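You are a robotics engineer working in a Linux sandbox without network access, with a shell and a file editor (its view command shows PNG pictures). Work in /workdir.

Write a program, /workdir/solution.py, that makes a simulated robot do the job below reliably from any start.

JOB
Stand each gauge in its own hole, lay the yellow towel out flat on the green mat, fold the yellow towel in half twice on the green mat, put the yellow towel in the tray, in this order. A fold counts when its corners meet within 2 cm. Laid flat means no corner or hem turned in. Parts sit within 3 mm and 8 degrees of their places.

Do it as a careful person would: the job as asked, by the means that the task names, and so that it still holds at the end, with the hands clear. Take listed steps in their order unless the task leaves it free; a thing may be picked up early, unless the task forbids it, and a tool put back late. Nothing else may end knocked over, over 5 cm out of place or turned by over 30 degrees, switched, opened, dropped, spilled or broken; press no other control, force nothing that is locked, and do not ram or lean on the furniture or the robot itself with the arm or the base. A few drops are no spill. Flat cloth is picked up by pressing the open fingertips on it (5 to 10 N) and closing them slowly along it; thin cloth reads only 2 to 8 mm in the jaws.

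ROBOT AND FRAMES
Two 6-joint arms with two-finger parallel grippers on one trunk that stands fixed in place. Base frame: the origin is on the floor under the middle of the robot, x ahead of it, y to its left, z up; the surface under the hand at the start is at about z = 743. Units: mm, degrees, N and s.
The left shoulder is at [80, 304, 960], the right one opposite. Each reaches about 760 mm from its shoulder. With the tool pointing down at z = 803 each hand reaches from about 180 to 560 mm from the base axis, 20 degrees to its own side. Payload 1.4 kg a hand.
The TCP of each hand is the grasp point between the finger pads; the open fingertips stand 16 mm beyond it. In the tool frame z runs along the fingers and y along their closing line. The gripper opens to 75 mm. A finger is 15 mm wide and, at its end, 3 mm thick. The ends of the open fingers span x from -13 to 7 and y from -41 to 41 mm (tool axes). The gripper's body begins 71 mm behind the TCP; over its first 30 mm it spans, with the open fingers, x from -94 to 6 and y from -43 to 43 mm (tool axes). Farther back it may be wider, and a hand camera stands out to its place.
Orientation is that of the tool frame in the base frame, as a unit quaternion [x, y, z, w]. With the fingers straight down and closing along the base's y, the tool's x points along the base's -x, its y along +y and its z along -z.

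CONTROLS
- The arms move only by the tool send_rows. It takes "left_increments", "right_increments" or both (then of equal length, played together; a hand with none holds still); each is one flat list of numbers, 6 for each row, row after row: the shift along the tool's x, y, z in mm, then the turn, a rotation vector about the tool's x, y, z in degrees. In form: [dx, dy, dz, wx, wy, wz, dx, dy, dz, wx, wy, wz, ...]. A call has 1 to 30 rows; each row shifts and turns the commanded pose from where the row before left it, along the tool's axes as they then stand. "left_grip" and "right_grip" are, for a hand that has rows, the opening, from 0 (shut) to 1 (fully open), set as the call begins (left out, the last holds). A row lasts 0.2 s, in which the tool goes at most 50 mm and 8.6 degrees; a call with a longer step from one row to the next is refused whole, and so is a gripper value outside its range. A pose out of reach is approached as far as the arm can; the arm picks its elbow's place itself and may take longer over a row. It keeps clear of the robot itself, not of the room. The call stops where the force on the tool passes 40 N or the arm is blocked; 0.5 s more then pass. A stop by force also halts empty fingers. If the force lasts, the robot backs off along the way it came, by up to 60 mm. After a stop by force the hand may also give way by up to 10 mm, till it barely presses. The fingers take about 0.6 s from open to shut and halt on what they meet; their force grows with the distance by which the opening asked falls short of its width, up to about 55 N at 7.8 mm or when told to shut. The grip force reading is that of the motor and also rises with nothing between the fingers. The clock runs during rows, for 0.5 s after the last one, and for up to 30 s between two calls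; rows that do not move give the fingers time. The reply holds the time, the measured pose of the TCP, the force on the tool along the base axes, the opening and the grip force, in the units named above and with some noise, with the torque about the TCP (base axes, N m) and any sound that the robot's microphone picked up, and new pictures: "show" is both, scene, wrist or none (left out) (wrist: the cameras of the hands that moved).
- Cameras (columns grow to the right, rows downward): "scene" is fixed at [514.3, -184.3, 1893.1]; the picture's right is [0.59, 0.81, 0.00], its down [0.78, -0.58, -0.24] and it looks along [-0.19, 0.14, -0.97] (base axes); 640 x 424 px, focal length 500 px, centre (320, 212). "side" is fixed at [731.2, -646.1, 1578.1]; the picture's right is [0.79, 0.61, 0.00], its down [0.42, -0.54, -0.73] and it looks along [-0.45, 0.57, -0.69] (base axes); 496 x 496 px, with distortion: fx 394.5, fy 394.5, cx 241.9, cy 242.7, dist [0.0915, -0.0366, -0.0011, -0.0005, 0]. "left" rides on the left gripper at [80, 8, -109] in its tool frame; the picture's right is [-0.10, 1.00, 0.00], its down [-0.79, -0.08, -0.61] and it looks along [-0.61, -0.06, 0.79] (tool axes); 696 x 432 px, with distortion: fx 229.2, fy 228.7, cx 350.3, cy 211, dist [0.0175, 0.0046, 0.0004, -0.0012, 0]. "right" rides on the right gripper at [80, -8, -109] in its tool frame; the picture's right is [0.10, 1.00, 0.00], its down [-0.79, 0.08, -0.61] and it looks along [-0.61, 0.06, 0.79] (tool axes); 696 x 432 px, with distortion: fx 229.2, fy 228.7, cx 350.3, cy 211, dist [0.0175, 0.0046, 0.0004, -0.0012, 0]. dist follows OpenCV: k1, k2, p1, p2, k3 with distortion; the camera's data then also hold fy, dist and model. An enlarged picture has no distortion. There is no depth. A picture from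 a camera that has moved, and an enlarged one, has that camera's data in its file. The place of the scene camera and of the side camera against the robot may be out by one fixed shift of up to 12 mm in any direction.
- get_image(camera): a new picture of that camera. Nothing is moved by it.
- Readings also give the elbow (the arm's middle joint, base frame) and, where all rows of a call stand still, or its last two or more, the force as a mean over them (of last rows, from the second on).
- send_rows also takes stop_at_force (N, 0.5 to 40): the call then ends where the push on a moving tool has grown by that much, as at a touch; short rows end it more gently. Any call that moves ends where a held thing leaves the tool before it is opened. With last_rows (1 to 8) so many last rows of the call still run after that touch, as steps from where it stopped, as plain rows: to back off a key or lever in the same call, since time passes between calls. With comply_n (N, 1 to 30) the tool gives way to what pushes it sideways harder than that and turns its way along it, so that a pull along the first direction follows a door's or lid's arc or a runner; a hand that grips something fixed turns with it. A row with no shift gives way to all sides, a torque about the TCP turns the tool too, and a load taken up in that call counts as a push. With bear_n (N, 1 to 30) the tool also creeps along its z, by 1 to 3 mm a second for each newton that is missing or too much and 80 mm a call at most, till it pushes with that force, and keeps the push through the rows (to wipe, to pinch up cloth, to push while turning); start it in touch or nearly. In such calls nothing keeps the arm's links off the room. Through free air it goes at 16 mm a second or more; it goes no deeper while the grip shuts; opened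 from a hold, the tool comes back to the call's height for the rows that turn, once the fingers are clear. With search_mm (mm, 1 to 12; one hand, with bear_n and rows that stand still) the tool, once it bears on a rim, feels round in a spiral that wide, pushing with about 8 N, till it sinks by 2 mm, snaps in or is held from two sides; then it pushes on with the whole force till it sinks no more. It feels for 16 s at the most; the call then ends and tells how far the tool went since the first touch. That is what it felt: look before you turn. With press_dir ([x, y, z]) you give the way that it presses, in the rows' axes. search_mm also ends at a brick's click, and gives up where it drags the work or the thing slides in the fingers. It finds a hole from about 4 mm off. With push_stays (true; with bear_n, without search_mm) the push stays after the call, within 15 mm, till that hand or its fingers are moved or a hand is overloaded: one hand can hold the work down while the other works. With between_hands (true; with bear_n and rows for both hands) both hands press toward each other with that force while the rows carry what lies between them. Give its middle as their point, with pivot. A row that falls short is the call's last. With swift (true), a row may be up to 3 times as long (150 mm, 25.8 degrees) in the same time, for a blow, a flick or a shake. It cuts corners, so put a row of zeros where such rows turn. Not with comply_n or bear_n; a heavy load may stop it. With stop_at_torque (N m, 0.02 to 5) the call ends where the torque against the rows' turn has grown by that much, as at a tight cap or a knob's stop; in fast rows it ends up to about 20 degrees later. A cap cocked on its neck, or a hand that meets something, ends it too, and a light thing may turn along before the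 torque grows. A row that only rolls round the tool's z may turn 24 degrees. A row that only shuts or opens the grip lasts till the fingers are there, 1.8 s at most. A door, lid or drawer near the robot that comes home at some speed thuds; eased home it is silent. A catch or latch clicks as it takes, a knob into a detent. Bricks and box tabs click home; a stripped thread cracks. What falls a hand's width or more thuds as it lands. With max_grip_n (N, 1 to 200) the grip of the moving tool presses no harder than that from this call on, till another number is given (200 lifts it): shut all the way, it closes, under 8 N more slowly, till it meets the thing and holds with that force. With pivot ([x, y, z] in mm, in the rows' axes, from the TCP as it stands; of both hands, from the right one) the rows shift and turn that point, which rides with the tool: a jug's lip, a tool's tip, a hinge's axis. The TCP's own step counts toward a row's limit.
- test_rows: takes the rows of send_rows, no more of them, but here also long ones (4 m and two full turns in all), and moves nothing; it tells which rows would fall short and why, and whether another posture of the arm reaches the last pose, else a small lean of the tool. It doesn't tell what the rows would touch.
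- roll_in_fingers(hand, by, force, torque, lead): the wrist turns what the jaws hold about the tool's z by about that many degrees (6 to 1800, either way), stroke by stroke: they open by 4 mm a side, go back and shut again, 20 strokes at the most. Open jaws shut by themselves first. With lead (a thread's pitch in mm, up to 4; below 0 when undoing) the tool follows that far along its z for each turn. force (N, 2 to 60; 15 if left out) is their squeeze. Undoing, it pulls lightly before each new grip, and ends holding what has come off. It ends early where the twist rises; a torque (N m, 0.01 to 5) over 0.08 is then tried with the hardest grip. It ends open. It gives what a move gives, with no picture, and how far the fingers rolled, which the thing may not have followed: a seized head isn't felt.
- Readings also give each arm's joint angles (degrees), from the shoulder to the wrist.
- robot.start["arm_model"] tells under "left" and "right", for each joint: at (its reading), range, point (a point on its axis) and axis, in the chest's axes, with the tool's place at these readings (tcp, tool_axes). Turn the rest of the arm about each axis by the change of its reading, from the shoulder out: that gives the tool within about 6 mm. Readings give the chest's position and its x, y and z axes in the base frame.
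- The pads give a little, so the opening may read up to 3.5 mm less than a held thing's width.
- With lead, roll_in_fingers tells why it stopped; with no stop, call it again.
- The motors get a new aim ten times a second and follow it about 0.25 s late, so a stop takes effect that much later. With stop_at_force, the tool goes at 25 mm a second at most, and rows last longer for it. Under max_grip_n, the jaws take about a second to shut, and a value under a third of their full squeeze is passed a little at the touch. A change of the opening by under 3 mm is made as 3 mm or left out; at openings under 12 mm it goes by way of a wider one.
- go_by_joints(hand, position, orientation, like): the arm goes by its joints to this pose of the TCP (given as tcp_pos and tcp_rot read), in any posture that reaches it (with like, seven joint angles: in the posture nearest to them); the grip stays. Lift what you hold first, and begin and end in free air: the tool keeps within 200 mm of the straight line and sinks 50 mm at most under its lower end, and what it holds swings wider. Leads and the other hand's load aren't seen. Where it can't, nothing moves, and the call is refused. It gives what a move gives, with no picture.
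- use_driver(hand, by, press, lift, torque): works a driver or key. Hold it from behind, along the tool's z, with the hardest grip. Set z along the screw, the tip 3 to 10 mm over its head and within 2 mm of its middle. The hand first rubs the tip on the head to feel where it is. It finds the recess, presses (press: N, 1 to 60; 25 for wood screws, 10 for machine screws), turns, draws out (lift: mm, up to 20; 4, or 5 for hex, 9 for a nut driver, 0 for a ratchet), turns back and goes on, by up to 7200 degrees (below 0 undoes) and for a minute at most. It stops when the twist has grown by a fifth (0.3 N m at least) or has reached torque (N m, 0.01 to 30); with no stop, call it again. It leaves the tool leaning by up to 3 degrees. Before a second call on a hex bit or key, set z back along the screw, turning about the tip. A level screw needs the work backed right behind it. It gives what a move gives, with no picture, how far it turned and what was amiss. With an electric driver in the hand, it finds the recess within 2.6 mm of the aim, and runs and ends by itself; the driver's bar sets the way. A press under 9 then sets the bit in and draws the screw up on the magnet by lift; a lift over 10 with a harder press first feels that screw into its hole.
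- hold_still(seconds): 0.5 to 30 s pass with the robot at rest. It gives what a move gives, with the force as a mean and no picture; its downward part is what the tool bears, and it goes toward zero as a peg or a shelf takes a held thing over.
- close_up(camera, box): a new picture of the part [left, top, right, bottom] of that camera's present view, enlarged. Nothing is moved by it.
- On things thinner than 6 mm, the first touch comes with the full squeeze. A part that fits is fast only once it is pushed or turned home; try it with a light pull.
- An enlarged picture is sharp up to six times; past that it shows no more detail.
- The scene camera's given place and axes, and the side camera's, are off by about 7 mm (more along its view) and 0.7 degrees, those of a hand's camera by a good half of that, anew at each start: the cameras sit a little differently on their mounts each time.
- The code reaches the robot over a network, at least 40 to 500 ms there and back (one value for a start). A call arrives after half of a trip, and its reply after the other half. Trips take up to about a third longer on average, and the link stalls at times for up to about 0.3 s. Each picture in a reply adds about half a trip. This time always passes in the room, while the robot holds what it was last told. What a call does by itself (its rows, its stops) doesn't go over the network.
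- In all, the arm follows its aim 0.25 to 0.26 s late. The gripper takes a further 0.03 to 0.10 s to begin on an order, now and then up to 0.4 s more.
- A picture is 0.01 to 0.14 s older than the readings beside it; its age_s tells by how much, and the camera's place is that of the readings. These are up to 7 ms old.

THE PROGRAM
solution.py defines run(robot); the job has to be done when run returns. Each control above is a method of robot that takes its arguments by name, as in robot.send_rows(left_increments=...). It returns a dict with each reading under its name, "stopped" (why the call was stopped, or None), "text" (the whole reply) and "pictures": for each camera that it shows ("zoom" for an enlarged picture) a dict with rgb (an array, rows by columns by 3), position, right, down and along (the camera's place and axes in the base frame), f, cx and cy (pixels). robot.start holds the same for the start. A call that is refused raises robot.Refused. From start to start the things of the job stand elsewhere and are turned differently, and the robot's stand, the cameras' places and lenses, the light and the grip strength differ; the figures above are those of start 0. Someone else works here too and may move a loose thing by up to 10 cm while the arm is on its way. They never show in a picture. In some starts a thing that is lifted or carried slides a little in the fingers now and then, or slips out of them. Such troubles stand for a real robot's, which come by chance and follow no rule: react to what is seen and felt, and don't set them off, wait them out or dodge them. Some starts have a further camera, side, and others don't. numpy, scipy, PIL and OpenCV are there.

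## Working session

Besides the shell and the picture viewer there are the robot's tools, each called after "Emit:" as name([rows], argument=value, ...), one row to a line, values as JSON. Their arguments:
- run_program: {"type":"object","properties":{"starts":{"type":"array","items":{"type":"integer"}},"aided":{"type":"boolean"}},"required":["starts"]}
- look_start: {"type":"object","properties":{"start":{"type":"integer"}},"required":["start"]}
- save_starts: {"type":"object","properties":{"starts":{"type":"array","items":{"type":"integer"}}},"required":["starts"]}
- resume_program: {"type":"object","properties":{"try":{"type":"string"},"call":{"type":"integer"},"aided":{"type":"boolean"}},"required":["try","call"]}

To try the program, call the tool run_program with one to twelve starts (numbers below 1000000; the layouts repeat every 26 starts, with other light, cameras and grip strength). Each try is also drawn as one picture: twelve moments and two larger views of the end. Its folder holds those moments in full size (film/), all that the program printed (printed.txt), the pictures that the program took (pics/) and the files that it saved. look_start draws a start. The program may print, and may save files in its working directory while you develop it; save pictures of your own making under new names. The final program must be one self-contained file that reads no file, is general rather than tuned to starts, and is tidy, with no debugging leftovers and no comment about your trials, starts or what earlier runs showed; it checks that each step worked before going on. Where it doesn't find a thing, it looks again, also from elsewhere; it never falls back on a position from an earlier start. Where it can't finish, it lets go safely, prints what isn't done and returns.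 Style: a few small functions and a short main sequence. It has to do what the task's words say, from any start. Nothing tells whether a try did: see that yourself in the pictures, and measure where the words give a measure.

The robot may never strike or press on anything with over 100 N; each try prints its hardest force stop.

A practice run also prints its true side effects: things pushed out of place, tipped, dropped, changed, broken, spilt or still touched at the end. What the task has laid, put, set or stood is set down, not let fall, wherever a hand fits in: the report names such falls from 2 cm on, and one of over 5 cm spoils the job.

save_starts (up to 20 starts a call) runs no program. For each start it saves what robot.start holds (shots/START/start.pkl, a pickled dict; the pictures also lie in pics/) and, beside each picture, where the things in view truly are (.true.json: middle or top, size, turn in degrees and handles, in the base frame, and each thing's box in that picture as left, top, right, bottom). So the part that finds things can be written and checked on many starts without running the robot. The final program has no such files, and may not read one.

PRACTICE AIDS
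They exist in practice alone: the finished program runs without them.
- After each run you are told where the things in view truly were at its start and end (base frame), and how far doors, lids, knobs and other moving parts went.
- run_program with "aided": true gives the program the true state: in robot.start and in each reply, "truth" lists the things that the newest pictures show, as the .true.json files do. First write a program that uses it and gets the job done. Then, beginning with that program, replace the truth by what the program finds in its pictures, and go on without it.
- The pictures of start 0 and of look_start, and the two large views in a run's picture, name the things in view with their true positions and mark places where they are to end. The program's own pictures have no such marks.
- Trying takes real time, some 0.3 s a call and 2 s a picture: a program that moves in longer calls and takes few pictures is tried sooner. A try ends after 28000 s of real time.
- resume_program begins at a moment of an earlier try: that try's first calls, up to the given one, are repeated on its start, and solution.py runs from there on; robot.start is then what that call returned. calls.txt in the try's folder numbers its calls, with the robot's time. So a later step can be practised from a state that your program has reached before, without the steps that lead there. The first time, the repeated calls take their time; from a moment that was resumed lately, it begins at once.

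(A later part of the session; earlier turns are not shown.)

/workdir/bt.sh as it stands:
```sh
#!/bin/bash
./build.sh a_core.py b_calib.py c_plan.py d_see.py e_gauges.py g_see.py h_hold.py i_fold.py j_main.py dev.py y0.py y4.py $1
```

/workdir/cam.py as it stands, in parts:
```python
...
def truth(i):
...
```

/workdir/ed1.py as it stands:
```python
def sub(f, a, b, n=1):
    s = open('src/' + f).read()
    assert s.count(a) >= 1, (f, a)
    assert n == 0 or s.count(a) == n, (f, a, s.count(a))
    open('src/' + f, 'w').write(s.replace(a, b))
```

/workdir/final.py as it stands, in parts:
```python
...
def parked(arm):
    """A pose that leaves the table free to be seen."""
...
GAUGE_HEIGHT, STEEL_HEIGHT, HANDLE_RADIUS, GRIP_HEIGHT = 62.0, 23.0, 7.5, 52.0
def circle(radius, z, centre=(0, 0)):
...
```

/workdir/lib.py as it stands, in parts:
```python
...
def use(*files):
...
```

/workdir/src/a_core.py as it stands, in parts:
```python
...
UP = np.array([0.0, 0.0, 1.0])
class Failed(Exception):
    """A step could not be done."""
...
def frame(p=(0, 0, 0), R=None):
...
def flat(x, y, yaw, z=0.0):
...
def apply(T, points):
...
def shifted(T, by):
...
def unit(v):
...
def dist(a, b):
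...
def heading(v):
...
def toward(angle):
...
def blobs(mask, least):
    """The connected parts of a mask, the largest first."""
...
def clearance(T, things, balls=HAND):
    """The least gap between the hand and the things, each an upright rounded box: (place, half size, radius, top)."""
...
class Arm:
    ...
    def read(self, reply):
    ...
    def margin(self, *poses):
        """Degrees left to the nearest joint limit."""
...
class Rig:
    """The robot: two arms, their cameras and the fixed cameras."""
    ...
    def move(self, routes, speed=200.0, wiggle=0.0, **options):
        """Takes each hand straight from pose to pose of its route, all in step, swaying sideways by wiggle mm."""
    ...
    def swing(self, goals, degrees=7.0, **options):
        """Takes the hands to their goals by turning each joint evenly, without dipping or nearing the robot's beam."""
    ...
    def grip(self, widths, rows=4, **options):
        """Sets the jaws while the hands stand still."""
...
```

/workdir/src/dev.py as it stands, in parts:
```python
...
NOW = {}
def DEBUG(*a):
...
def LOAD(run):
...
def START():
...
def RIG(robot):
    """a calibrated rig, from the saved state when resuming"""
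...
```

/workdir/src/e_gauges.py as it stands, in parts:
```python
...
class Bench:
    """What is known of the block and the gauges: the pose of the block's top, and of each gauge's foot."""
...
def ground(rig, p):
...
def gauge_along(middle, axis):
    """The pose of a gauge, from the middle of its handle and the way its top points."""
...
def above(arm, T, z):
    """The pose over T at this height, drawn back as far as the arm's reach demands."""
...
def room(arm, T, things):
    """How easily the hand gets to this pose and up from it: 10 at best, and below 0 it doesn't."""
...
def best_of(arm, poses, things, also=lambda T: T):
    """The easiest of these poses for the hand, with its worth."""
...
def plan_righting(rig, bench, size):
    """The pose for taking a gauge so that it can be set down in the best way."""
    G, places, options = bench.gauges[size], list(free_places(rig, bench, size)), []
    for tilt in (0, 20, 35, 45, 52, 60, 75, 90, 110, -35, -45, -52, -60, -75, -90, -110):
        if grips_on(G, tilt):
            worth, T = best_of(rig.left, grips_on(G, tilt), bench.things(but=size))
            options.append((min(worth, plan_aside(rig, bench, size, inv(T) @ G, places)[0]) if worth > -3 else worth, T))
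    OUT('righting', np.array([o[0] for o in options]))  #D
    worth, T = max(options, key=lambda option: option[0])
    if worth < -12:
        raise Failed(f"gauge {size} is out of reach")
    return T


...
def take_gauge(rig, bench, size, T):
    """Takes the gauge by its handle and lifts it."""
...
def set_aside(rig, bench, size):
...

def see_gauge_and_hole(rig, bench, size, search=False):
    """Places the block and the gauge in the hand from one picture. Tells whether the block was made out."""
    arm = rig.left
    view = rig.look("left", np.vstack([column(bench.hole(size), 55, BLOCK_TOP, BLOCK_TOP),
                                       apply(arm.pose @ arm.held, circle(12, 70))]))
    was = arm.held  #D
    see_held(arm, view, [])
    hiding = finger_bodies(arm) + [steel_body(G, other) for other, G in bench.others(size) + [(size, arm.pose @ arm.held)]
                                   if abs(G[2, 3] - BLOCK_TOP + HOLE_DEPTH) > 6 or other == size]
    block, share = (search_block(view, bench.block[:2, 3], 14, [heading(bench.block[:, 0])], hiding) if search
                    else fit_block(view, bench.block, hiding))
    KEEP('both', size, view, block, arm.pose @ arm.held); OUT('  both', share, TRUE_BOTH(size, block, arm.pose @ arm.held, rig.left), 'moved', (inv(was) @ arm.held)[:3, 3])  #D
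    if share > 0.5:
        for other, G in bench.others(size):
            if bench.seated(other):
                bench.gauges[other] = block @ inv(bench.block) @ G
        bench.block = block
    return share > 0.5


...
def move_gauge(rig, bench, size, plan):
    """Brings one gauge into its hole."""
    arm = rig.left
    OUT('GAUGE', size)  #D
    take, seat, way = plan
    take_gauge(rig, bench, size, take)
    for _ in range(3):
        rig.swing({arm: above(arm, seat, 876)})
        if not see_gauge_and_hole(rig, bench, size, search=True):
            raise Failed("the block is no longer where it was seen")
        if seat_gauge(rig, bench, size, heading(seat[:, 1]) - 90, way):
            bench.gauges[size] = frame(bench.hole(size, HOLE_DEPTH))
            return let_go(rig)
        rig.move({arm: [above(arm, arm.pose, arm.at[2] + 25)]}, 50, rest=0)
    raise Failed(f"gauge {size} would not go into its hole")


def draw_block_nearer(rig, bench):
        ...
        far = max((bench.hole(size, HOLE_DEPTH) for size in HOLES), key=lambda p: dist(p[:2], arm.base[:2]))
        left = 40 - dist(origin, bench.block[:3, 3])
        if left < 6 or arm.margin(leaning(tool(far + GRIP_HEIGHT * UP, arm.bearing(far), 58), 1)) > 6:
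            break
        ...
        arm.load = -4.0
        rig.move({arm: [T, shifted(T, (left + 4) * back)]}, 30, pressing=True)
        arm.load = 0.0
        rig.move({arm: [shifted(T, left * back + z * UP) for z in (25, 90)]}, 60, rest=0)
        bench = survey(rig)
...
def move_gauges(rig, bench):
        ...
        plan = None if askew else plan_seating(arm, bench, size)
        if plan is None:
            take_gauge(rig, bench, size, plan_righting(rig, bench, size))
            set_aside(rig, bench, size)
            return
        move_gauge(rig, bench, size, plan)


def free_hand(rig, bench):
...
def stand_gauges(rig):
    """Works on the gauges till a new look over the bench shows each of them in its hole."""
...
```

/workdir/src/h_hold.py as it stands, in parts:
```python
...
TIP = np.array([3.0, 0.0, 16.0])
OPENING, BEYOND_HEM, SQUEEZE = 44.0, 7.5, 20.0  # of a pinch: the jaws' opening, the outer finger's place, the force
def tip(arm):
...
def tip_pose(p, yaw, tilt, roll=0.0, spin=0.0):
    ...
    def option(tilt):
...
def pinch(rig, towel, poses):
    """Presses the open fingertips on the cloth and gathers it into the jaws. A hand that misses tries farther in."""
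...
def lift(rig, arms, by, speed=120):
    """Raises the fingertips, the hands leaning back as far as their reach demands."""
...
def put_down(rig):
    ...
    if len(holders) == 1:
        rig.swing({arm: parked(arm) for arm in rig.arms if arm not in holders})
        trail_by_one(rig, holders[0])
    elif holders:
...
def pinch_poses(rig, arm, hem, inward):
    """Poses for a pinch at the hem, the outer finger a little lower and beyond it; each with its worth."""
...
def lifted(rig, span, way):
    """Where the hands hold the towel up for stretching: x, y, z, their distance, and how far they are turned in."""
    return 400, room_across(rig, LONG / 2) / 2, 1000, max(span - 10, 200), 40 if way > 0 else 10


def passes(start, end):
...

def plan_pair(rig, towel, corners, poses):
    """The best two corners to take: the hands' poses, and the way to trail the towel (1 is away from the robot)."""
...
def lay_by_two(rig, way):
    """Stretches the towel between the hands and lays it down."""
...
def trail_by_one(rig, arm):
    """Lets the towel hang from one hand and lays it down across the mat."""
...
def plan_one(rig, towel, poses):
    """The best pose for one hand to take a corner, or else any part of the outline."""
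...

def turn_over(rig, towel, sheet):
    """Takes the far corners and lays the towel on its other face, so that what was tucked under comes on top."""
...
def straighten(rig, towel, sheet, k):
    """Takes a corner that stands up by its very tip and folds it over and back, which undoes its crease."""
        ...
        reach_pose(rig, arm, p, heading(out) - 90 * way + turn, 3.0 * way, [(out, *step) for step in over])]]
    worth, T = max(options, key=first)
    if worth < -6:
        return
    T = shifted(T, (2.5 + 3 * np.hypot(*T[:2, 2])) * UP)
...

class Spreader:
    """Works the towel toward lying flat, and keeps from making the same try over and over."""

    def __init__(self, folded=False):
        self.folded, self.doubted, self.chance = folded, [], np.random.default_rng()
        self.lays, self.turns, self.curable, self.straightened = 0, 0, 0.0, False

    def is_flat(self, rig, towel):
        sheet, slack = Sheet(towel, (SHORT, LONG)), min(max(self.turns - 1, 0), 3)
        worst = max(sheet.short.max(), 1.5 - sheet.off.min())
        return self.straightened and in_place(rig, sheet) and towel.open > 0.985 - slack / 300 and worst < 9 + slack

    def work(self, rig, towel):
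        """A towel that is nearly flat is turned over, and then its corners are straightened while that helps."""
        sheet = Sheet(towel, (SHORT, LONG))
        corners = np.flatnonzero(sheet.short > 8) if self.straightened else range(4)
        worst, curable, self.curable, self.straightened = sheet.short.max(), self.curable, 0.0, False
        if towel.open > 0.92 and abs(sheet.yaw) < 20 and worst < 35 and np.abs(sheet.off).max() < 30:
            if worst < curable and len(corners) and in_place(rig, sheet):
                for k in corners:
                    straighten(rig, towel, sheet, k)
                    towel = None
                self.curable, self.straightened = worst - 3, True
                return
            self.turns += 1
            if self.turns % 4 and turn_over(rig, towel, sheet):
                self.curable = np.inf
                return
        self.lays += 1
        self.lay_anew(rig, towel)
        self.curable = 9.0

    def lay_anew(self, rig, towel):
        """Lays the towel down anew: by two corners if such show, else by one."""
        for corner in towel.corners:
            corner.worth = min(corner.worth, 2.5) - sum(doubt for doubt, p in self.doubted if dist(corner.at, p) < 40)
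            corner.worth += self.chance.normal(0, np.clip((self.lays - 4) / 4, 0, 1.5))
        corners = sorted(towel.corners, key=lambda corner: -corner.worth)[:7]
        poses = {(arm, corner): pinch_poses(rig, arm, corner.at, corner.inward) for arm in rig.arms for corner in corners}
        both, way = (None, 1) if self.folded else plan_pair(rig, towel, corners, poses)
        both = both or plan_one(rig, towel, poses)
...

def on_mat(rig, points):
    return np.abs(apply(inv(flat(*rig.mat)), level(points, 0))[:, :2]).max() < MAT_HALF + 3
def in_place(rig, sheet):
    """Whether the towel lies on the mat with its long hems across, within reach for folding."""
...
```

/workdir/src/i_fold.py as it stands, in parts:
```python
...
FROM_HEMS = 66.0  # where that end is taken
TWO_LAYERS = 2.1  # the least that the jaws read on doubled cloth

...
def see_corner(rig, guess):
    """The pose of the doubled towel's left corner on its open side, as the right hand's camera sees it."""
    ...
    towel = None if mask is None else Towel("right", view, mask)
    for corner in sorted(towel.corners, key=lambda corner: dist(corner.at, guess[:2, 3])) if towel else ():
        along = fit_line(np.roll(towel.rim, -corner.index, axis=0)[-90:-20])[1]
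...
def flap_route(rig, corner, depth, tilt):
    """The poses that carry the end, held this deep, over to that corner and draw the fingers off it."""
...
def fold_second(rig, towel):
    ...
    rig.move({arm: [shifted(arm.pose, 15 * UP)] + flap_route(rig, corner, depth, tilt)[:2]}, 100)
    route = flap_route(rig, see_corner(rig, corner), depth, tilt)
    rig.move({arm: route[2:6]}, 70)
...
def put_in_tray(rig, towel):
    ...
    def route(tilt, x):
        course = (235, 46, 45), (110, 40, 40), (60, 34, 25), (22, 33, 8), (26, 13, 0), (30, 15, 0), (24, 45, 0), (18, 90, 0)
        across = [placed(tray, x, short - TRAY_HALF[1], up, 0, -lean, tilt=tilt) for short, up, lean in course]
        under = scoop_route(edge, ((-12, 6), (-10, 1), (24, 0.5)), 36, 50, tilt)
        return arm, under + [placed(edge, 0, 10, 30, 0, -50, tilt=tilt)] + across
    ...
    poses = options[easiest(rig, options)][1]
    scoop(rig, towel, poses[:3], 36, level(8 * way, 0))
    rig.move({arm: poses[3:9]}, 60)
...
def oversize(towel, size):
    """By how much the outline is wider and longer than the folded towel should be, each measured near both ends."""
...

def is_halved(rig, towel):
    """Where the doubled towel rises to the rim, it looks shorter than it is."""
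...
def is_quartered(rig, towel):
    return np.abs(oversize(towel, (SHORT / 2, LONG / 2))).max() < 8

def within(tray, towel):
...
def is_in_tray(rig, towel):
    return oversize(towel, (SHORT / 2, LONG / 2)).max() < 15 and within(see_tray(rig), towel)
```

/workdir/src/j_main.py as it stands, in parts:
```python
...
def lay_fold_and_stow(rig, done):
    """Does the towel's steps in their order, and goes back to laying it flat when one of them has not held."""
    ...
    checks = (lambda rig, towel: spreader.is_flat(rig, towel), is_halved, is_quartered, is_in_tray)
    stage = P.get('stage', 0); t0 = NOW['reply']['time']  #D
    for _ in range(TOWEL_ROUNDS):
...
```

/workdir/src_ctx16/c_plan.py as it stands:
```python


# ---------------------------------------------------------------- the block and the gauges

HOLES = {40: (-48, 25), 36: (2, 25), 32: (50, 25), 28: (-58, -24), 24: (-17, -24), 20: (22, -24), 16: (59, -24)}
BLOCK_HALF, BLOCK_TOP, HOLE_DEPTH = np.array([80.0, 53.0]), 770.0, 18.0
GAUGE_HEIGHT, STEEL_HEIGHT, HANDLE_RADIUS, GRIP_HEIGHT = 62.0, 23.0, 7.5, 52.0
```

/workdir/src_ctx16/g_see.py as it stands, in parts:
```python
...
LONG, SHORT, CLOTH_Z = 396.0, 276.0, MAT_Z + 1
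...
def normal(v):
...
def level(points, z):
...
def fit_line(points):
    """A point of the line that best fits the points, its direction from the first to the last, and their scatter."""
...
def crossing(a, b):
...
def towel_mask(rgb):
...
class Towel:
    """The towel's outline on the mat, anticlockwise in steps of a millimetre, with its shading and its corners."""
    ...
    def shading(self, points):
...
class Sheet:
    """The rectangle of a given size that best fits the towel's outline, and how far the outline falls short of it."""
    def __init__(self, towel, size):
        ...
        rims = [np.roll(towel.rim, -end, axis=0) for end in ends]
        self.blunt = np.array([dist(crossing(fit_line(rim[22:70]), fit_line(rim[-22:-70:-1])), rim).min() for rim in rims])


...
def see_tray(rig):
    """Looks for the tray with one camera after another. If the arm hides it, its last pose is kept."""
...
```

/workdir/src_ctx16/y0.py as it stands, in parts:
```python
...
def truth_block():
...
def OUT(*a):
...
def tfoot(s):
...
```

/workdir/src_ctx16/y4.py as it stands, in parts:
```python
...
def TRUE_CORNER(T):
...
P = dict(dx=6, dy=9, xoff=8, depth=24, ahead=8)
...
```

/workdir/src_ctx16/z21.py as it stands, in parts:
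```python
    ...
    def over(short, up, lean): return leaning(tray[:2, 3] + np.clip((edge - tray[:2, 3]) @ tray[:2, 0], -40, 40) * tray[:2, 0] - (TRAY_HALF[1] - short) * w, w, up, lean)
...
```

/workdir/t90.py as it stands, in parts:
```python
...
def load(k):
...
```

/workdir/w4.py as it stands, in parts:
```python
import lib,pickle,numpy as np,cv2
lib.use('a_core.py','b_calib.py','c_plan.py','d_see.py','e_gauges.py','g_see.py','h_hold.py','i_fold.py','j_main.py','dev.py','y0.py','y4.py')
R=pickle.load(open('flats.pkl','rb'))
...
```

```bash
cd /workdir && rm -rf src_ctx17 && cp -r src src_ctx17 && cat > ed4.py <<'EOF'
from ed1 import sub
# seeing
sub('g_see.py','''        self.blunt = np.array([dist(crossing(fit_line(rim[22:70]), fit_line(rim[-22:-70:-1])), rim).min() for rim in rims])
''','''        self.blunt = np.array([dist(crossing(fit_line(r[22:70]), fit_line(r[-22:-70:-1])), r).min() for r in rims])
        self.bulge = np.ptp(towel.shading(self.tips - np.arange(12, 90, 2)[:, None, None] * self.outward)[0], axis=0)
''')
# folding
sub('i_fold.py','''TWO_LAYERS = 2.1 ''','''OVERLAP = 10.0  # how far it is laid past the other end, as it slides back on the way to the tray
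TWO_LAYERS = 2.1 ''')
sub('i_fold.py','''    for corner in sorted(towel.corners, key=lambda corner: dist(corner.at, guess[:2, 3])) if towel else ():''',
'''    for corner in sorted(towel.corners, key=lambda corner: -corner.at @ guess[:2, :2].sum(1)) if towel else ():''')
sub('i_fold.py','''flap_route(rig, see_corner(rig, corner), depth, tilt)''','''flap_route(rig, see_corner(rig, corner) @ flat(0, OVERLAP, 0), depth, tilt)''')
sub('i_fold.py','''(60, 34, 25), (22, 33, 8), (26, 13, 0)''','''(60, 34, 25), (17, 33, 8), (25, 13, 0)''')
sub('i_fold.py','''(-10, 1), (24, 0.5)), 36''','''(-10, 1), (P['depth'], 0.5)), 36''')
sub('i_fold.py','''36, level(8 * way, 0))''','''36, level(P['ahead'] * way, 0))''')
sub('i_fold.py','''def is_halved(rig''','''def layers_apart(towel):
    """How far the lower layers of the folded towel stand out past the top one: at the loose corners, or at the hems."""
    sheet, grid = Sheet(towel, (SHORT / 2, LONG / 2)), np.dstack(np.mgrid[-90:91, -130:131])
    even = towel.shading(sheet.middle + grid @ sheet.axes)[1] < 0.024
    top, rim = grid[blobs(ndimage.binary_opening(even, np.ones((7, 7))), 1)[0]], (towel.rim - sheet.middle) @ sheet.axes.T
    corners = dist(top[top.sum(1).argmax()] + 2, rim[rim.sum(1).argmax()])
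    hems = [rim[np.abs(rim[:, 1] - y) < 3, 0].max() - top[top[:, 1] == y, 0].max(initial=0) for y in range(-55, 60, 10)]
    OUT(' apart', corners, max(hems) - 4)  #D
    return max(corners, max(hems) - 4)


def is_halved(rig''')
sub('i_fold.py','''    return np.abs(oversize(towel, (SHORT / 2, LONG / 2))).max() < 8''','''    wider, longer = oversize(towel, (SHORT / 2, LONG / 2))
    return np.abs(wider).max() < 8 and np.abs(longer - 2).max() < 8 and layers_apart(towel) < 16''')
sub('i_fold.py','''    return oversize(towel, (SHORT / 2, LONG / 2)).max() < 15 and within(see_tray(rig), towel)''',
'''    folded = oversize(towel, (SHORT / 2, LONG / 2)).max() < 12 and layers_apart(towel) < 16
    return folded and within(see_tray(rig), towel)''')
# handling
sub('h_hold.py','''        rig.swing({arm: parked(arm) for arm in rig.arms if arm not in holders})
''','''        idle = [arm for arm in rig.arms if arm not in holders]
        rig.grip(dict.fromkeys(idle, OPENING), 2)
        rig.swing({arm: parked(arm) for arm in idle})
''')
sub('h_hold.py','''def plan_pair(rig, towel, corners, poses):''','''def plan_pair(rig, towel, corners, poses, stale):''')
sub('h_hold.py','''> 0 else 1
        for (ease, A''','''> 0 else 1
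        worth -= 6 * (a in stale and b in stale)
        for (ease, A''')
sub('h_hold.py','''def turn_over(rig''','''def plan_unfolding(rig, towel):
    """The best pose for one hand to take the folded towel's top layer near its loose corners, if there is one."""
    loose = towel.rim[towel.rim.sum(1).argmax()]
    inward = unit(towel.middle - loose)
    options = [(ease - far / 5, arm, T) for arm, far in product(rig.arms, (25, 40, 55))
               for ease, T, _ in pinch_poses(rig, arm, loose + far * inward, inward)]
    OUT('UNFOLD', [(o[0], TRUE_CORNER(o[2])) for o in sorted(options, key=first)[-1:]])  #D
    return dict([max(options, key=first)[1:]]) if options else None


def turn_over(rig''')
s=open('src/h_hold.py').read()
a,b=s.index('class Spreader:'),s.index('def on_mat(rig')
s=s[:a]+'''class Spreader:
    """Works the towel toward lying flat, and keeps from making the same try over and over."""

    def __init__(self, folded=False):
        self.folded, self.doubted, self.let_go_at, self.chance = folded, [], [], np.random.default_rng()
        self.lays, self.turns, self.open, self.curable, self.straightened = 0, 0, 0.0, 0.0, False

    def is_flat(self, rig, towel):
        sheet, slack = Sheet(towel, (SHORT, LONG)), np.clip((self.turns - 1) / 2, 0, 1.5)
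        flaw = max(sheet.short.max(), sheet.blunt.max() - 1, -sheet.off.min() - 1, sheet.off.max() - 3)
        spread = in_place(rig, sheet) and towel.open > 0.972 and sheet.bulge.max() < 0.2
        return spread and flaw < (9.7 + slack if self.straightened else 7 + slack)

    def work(self, rig, towel):
        """A towel that is nearly flat is turned over, and then its corners are straightened while that helps."""
        sheet = Sheet(towel, (SHORT, LONG))
        corners = np.flatnonzero(np.maximum(sheet.short, sheet.blunt - 1) > (8.5 if self.straightened else 6))
        worst, curable, self.curable, self.straightened = sheet.short.max(), self.curable, 0.0, False
        if towel.open > 0.85 and abs(sheet.yaw) < 20 and worst < 45 and np.abs(sheet.off).max() < 50:
            near = towel.open > 0.94 and np.abs(sheet.off).max() < 30 and in_place(rig, sheet)
            if near and worst < curable and len(corners):
                for k in corners:
                    straighten(rig, towel, sheet, k)
                    towel = None
                self.curable, self.straightened = worst - 3, True
                return
            self.turns += 1
            if self.turns % 4 and turn_over(rig, towel, sheet):
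                self.curable = 35.0
                return
        self.lays += 1
        self.lay_anew(rig, towel)
        self.curable = 11.0

    def choose(self, rig, towel):
        """The hands' poses at the most promising corners: two if such show, else one. And the way to trail it."""
        held = [corner for corner in towel.corners if any(dist(corner.at, p) < 40 for p in self.let_go_at)]
        for corner in towel.corners:
            doubt = (corner in held) + 1.5 * sum(dist(corner.at, p) < 40 for p in self.doubted)
            corner.worth = min(corner.worth, 2.5) - doubt + self.chance.normal(0, np.clip(self.lays / 4 - 1, 0, 1.5))
        corners = sorted(towel.corners, key=lambda corner: -corner.worth)[:7]
        poses = {(arm, c): pinch_poses(rig, arm, c.at, c.inward) for arm in rig.arms for c in corners}
        both, way = plan_pair(rig, towel, corners, poses, held if towel.open < self.open + 0.04 else [])
        return both or plan_one(rig, towel, poses), way

    def lay_anew(self, rig, towel):
        poses, way = self.folded and plan_unfolding(rig, towel), 1
        if not poses:
            poses, way = self.choose(rig, towel)
        self.folded, self.doubted = False, self.doubted + [apply(T, TIP)[:2] for T in poses.values()]
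        pinch(rig, towel, poses)
        lift(rig, poses, 45, 80)
        self.doubted, self.let_go_at, self.open = [], [], towel.open
        if len(poses) == 1:
            return trail_by_one(rig, *poses)
        lay_by_two(rig, way)
        self.let_go_at = [tip(arm)[:2] for arm in rig.arms]


'''+s[b:]
open('src/h_hold.py','w').write(s)
# gauges
sub('e_gauges.py','''    """The pose for taking a gauge so that it can be set down in the best way."""''','''    """The pose for taking a gauge so that it can be set down in the best way; None if there is no room for it."""''')
sub('e_gauges.py','''    worth, T = max(options, key=lambda option: option[0])
    if worth < -12:
        raise Failed(f"gauge {size} is out of reach")
    return T
''','''    worth, T = max(options, key=first)
    return T if worth > -12 else None
''')
sub('e_gauges.py','''def see_gauge_and_hole(''','''def push_clear(rig, bench, size):
    """With the shut fingertips, pushes a gauge that the hand can't take to where there is more room."""
    arm, G, things, options = rig.left, bench.gauges[size], bench.things(but=size), []
    body = np.vstack([apply(G, circle(size / 2, z)) for z in (0, STEEL_HEIGHT)] + [apply(G, circle(HANDLE_RADIUS, 62))])
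    middle = apply(G, 15 * UP)
    for turn in range(0, 360, 45):
        way = level(toward(heading(G[:, 2]) + turn), 0)
        start = level((middle + (((body - middle) @ way).min() - 16) * way)[:2], ground(rig, middle) + 6)
        poses = [tip_pose(start, yaw, tilt) for yaw in range(0, 360, 30) for tilt in (0, 20, 40)]
        worth, T = best_of(arm, poses, things, lambda T: shifted(T, 80 * way))
        end = middle + 64 * way
        gap = clearance(frame(end), things[1:], np.array([(0, 0, 0, 20)]))
        reach = min(abs(dist(end[:2], arm.base[:2]) - 400), 200)
        options.append((min(worth, 0) + min(gap, 40) / 3 - reach / 20 - abs(toward(turn)[1]) * 3, T, way))
    worth, T, way = max(options, key=first)
    OUT('PUSH', size, np.array([o[0] for o in options]), way, middle)  #D
    if worth < -20:
        raise Failed(f"gauge {size} is out of reach")
    rig.swing({arm: above(arm, T, 870)}, grips={arm: 0})
    rig.move({arm: [T]}, 80)
    rig.move({arm: [shifted(T, 80 * way)]}, 30, pressing=True)
    rig.move({arm: [shifted(T, 72 * way), above(arm, shifted(T, 72 * way), 870)]}, 80, rest=0)


def see_gauge_and_hole(''')
sub('e_gauges.py','''        if plan is None:
            take_gauge(rig, bench, size, plan_righting(rig, bench, size))
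            set_aside(rig, bench, size)
            return
''','''        if plan is None:
            take = plan_righting(rig, bench, size)
            if take is None:
                return push_clear(rig, bench, size)
            take_gauge(rig, bench, size, take)
            return set_aside(rig, bench, size)
''')
sub('e_gauges.py','''    for _ in range(3):
        rig.swing({arm: above(arm, seat, 876)})''','''    back = 4 * max(np.degrees(np.arccos(-seat[2, 2])) - 45, 0) * level(-unit(seat[:2, 2]), 0)
    for _ in range(3):
        rig.swing({arm: above(arm, shifted(seat, back), 876)})''')
sub('e_gauges.py','''left = 40 - dist(origin''','''left = 43 - dist(origin''')
sub('e_gauges.py','''        rig.move({arm: [T, shifted(T, (left + 4) * back)]}, 30, pressing=True)''','''        pull = min(left + 9, 44)
        rig.move({arm: [T, shifted(T, pull * back)]}, 30, pressing=True)''')
sub('e_gauges.py','''shifted(T, left * back + z * UP)''','''shifted(T, (pull - 4) * back + z * UP)''')
EOF
python3 ed4.py && grep -n "def circle" -A4 src/*.py && grep -n "def parked" -A4 src/*.py && tail -30 runs/126_start17/out.txt | cut -c1-170 | grep -E "fallen|righting|TROUBLE" | tail -4; grep -E "DRAWN|TROUBLE|worth|RESULT" runs/126_start20/out.txt | head -20 | cut -c1-150
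```

```text
src/d_see.py:3:def circle(radius, z, centre=(0, 0)):
src/d_see.py-4-    return np.c_[centre + radius * toward(np.arange(0, 360, 12)).T, np.full(30, z)]
src/d_see.py-5-
src/d_see.py-6-
src/d_see.py-7-def column(p, radius, low, high):
src/b_calib.py:130:def parked(arm):
src/b_calib.py-131-    """A pose that leaves the table free to be seen."""
src/b_calib.py-132-    return tool((170, arm.side * 540, 1000), arm.side * 65, 5)
[322 374s] GTROUBLE Failed gauge 20 is out of reach [('move_gauges', 1216), ('plan_righting', 1044)]
[342 396s] fallen [0.8 0.8] [547.7 314.9 764. ] [ 0.9  0.1 -0.3] [([547.0, 311.0, 750.0], 94, 89.0)]
[342 396s] righting [-224.  -199.9 -180.4 -156.2 -108.5  -59.3  -17.9 -168.3 -138.  -116.5  -91.5  -58.3  -57.2  -79.9]
[342 396s] GTROUBLE Failed gauge 20 is out of reach [('move_gauges', 1216), ('plan_righting', 1044)]
[44 57s] DRAWN [23.8  1.5  0.4]
[58 78s] DRAWN [33.1  2.2 -0.2]
[72 97s] DRAWN [33.4  1.9 -0.3]
[72 97s] worth -8.57 -8.57 tilt 58.0 -1
[81 119s] GTROUBLE Failed the block is no longer where it was seen [('move_gauges', 1219), ('move_gauge', 1179)]
[99 139s] worth -8.82 -8.82 tilt 58.0 -1
[112 165s] GTROUBLE Failed the block is no longer where it was seen [('move_gauges', 1219), ('move_gauge', 1179)]
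[130 185s] worth -8.83 -8.83 tilt 58.0 -1
[143 210s] GTROUBLE Failed the block is no longer where it was seen [('move_gauges', 1219), ('move_gauge', 1179)]
[160 229s] worth -8.78 -8.78 tilt 58.0 -1
[169 250s] GTROUBLE Failed the block is no longer where it was seen [('move_gauges', 1219), ('move_gauge', 1179)]
[187 271s] worth -8.49 -8.49 tilt 58.0 -1
[202 298s] GTROUBLE Failed the block is no longer where it was seen [('move_gauges', 1219), ('move_gauge', 1179)]
[220 319s] worth -9.14 -9.14 tilt 58.0 -1
[235 347s] GTROUBLE Failed the block is no longer where it was seen [('move_gauges', 1219), ('move_gauge', 1179)]
[252 366s] worth -8.8 -8.8 tilt 58.0 -1
[261 387s] GTROUBLE Failed the block is no longer where it was seen [('move_gauges', 1219), ('move_gauge', 1179)]
[278 407s] worth -8.63 -8.63 tilt 58.0 -1
[289 430s] GTROUBLE Failed the block is no longer where it was seen [('move_gauges', 1219), ('move_gauge', 1179)]
[306 450s] worth -9.2 -9.2 tilt 58.0 -1
```

```bash
cd /workdir && cat > w6.py <<'EOF'
import lib,pickle,numpy as np,cv2,time
lib.use('a_core.py','b_calib.py','c_plan.py','d_see.py','e_gauges.py','g_see.py','h_hold.py','i_fold.py','j_main.py','dev.py','y0.py','y4.py')
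def OUT(*a): print(*a)
class Fake:
    def __init__(s,n): s.start=pickle.load(open('shots/%d/start.pkl'%n,'rb'))
def rig_of(n,truth):
    rig=Rig(Fake(n)); st=pickle.load(open('state/%d.pkl'%n,'rb')); rig.mat=st['rest']['mat']; NOW['truth']=truth; rig.block=truth_block()
    t=truth['tray']; rig.tray=flat(*t.get('top',t.get('centre'))[:2],(t['yaw']+45)%90-45)
    rig.swing=lambda g,**k: print('swing',[(T[:3,3],a.margin(T)) for a,T in g.items()]); rig.move=lambda g,*a,**k: print('move',[(T[-1][:3,3],a.margin(*T)) for a,T in g.items()])
    return rig
L=LOAD('runs/126_start17'); e=[e for e in L if e[0]=='fallen'][-1]; rig=rig_of(17,e[3]); b=Bench(); b.block=rig.block; print(rig.block[:3,3],heading(rig.block[:,0]))
for s in HOLES: b.gauges[s]=frame(tfoot(s))
G=e[2][1]; b.gauges[20]=gauge_along(apply(G,44*UP),unit(G[:3,2]*[1,1,.3])); t=time.time(); push_clear(rig,b,20); print(time.time()-t)
for n in (13,16,19,22,23,24):
    L=[e for e in LOAD('runs/126_start%d'%n) if e[0]=='towel']
    for e in L[-3:]:
        rig=rig_of(n,e[3]); v=e[2][0]; tw=Towel('scene',v,towel_mask(v.rgb)); P_=plan_unfolding(rig,tw)
        if tw.open<0.3: print(n, layers_apart(tw))
        if e is L[-1]: sp=Spreader(); sp.choose(rig,tw); print(sp.is_flat(rig,tw))
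EOF
python3 w6.py 2>&1 | cut -c1-220
```

```text
[550. 379. 770.] 5.0
PUSH 20 [-11.2 -37.  -38.2 -30.1 -21.7 -15.2 -14.9 -16.8] [1.  0.1 0. ] [531.1 313.7 762.7]
swing [(array([499.1, 308.3, 870. ]), np.float64(20.94539442676256))]
move [(array([499.1, 308.3, 762. ]), np.float64(30.654509856434743))]
move [(array([578.9, 314.2, 762. ]), np.float64(12.188916161370003))]
move [(array([551., 313., 870.]), np.float64(8.85808261780197))]
0.3448755741119385
UNFOLD [(0.5, 'c1:37')]
UNFOLD [(1.0, 'c1:38')]
 apart 2.1173499992819713 1.9669482678443018
13 2.1173499992819713
UNFOLD [(1.0, 'c2:40')]
 apart 11.411560090834241 1.8713756156149373
13 11.411560090834241
ONE ['c1:126']
False
UNFOLD [(1.0, 'c3:40')]
UNFOLD [(1.0, 'c1:32')]
 apart 7.920955045666873 31.322958183998878
16 31.322958183998878
UNFOLD [(1.0, 'c1:32')]
 apart 12.883027852572708 23.17763438573742
16 23.17763438573742
ONE ['c1:8']
False
UNFOLD [(1.0, 'c2:37')]
UNFOLD [(1.0, 'c1:34')]
 apart 8.724332422662792 5.733630882394664
19 8.724332422662792
UNFOLD [(1.0, 'c0:26')]
 apart 17.643575997635217 6.748754415583122
19 17.643575997635217
ONE ['c1:6']
False
UNFOLD [(1.0, 'c3:36')]
UNFOLD [(1.0, 'c0:35')]
 apart 4.93508924120408 5.675332920338917
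22 5.675332920338917
UNFOLD [(1.0, 'c0:25')]
 apart 21.366370943014385 4.606477017259863
22 21.366370943014385
ONE ['c3:121']
False
UNFOLD [(1.0, 'c1:38')]
UNFOLD [(1.0, 'c3:34')]
 apart 7.792656150652929 1.958487995368742
23 7.792656150652929
UNFOLD [(1.0, 'c3:32')]
 apart 31.083028645741766 4.355827618027419
23 31.083028645741766
ONE ['c0:122']
False
UNFOLD [(1.0, 'c3:39')]
UNFOLD [(1.0, 'c0:35')]
 apart 2.2950682629787673 1.568335614292394
24 2.2950682629787673
UNFOLD [(1.0, 'c1:35')]
 apart 14.43313360012672 1.1005511583591954
24 14.43313360012672
ONE ['c0:126']
False
```

```bash
cd /workdir && cat > src/z9.py <<'EOF'

def main(robot):
    s = START()
    P.update((dict(depth=16, ahead=3), dict(depth=21, ahead=-6))[[14, 15, 18, 21, 1, 4, 9, 10, 11, 25, 17, 20].index(s) % 2]); OUT(P)
    rig = RIG(robot)
    if s in (17, 20):
        stand_gauges(rig); DEBUG('gauges done')
    rig.block = truth_block(); rig.tray = None
    see_tray(rig)
    for k in range(3):
        P['limit'] = 900 - NOW['reply']['time']; P['folded'] = k > 0
        if P['limit'] < 60: break
        done = ['gauges']; lay_fold_and_stow(rig, done); DEBUG(len(done))
EOF
python3 - <<'EOF'
from ed1 import sub
sub('j_main.py',"t0 = NOW['reply']['time']  #D","t0 = NOW['reply']['time']; spreader.folded = P.get('folded', False)  #D")
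EOF
./bt.sh z9.py
```

```text
(no output)
```

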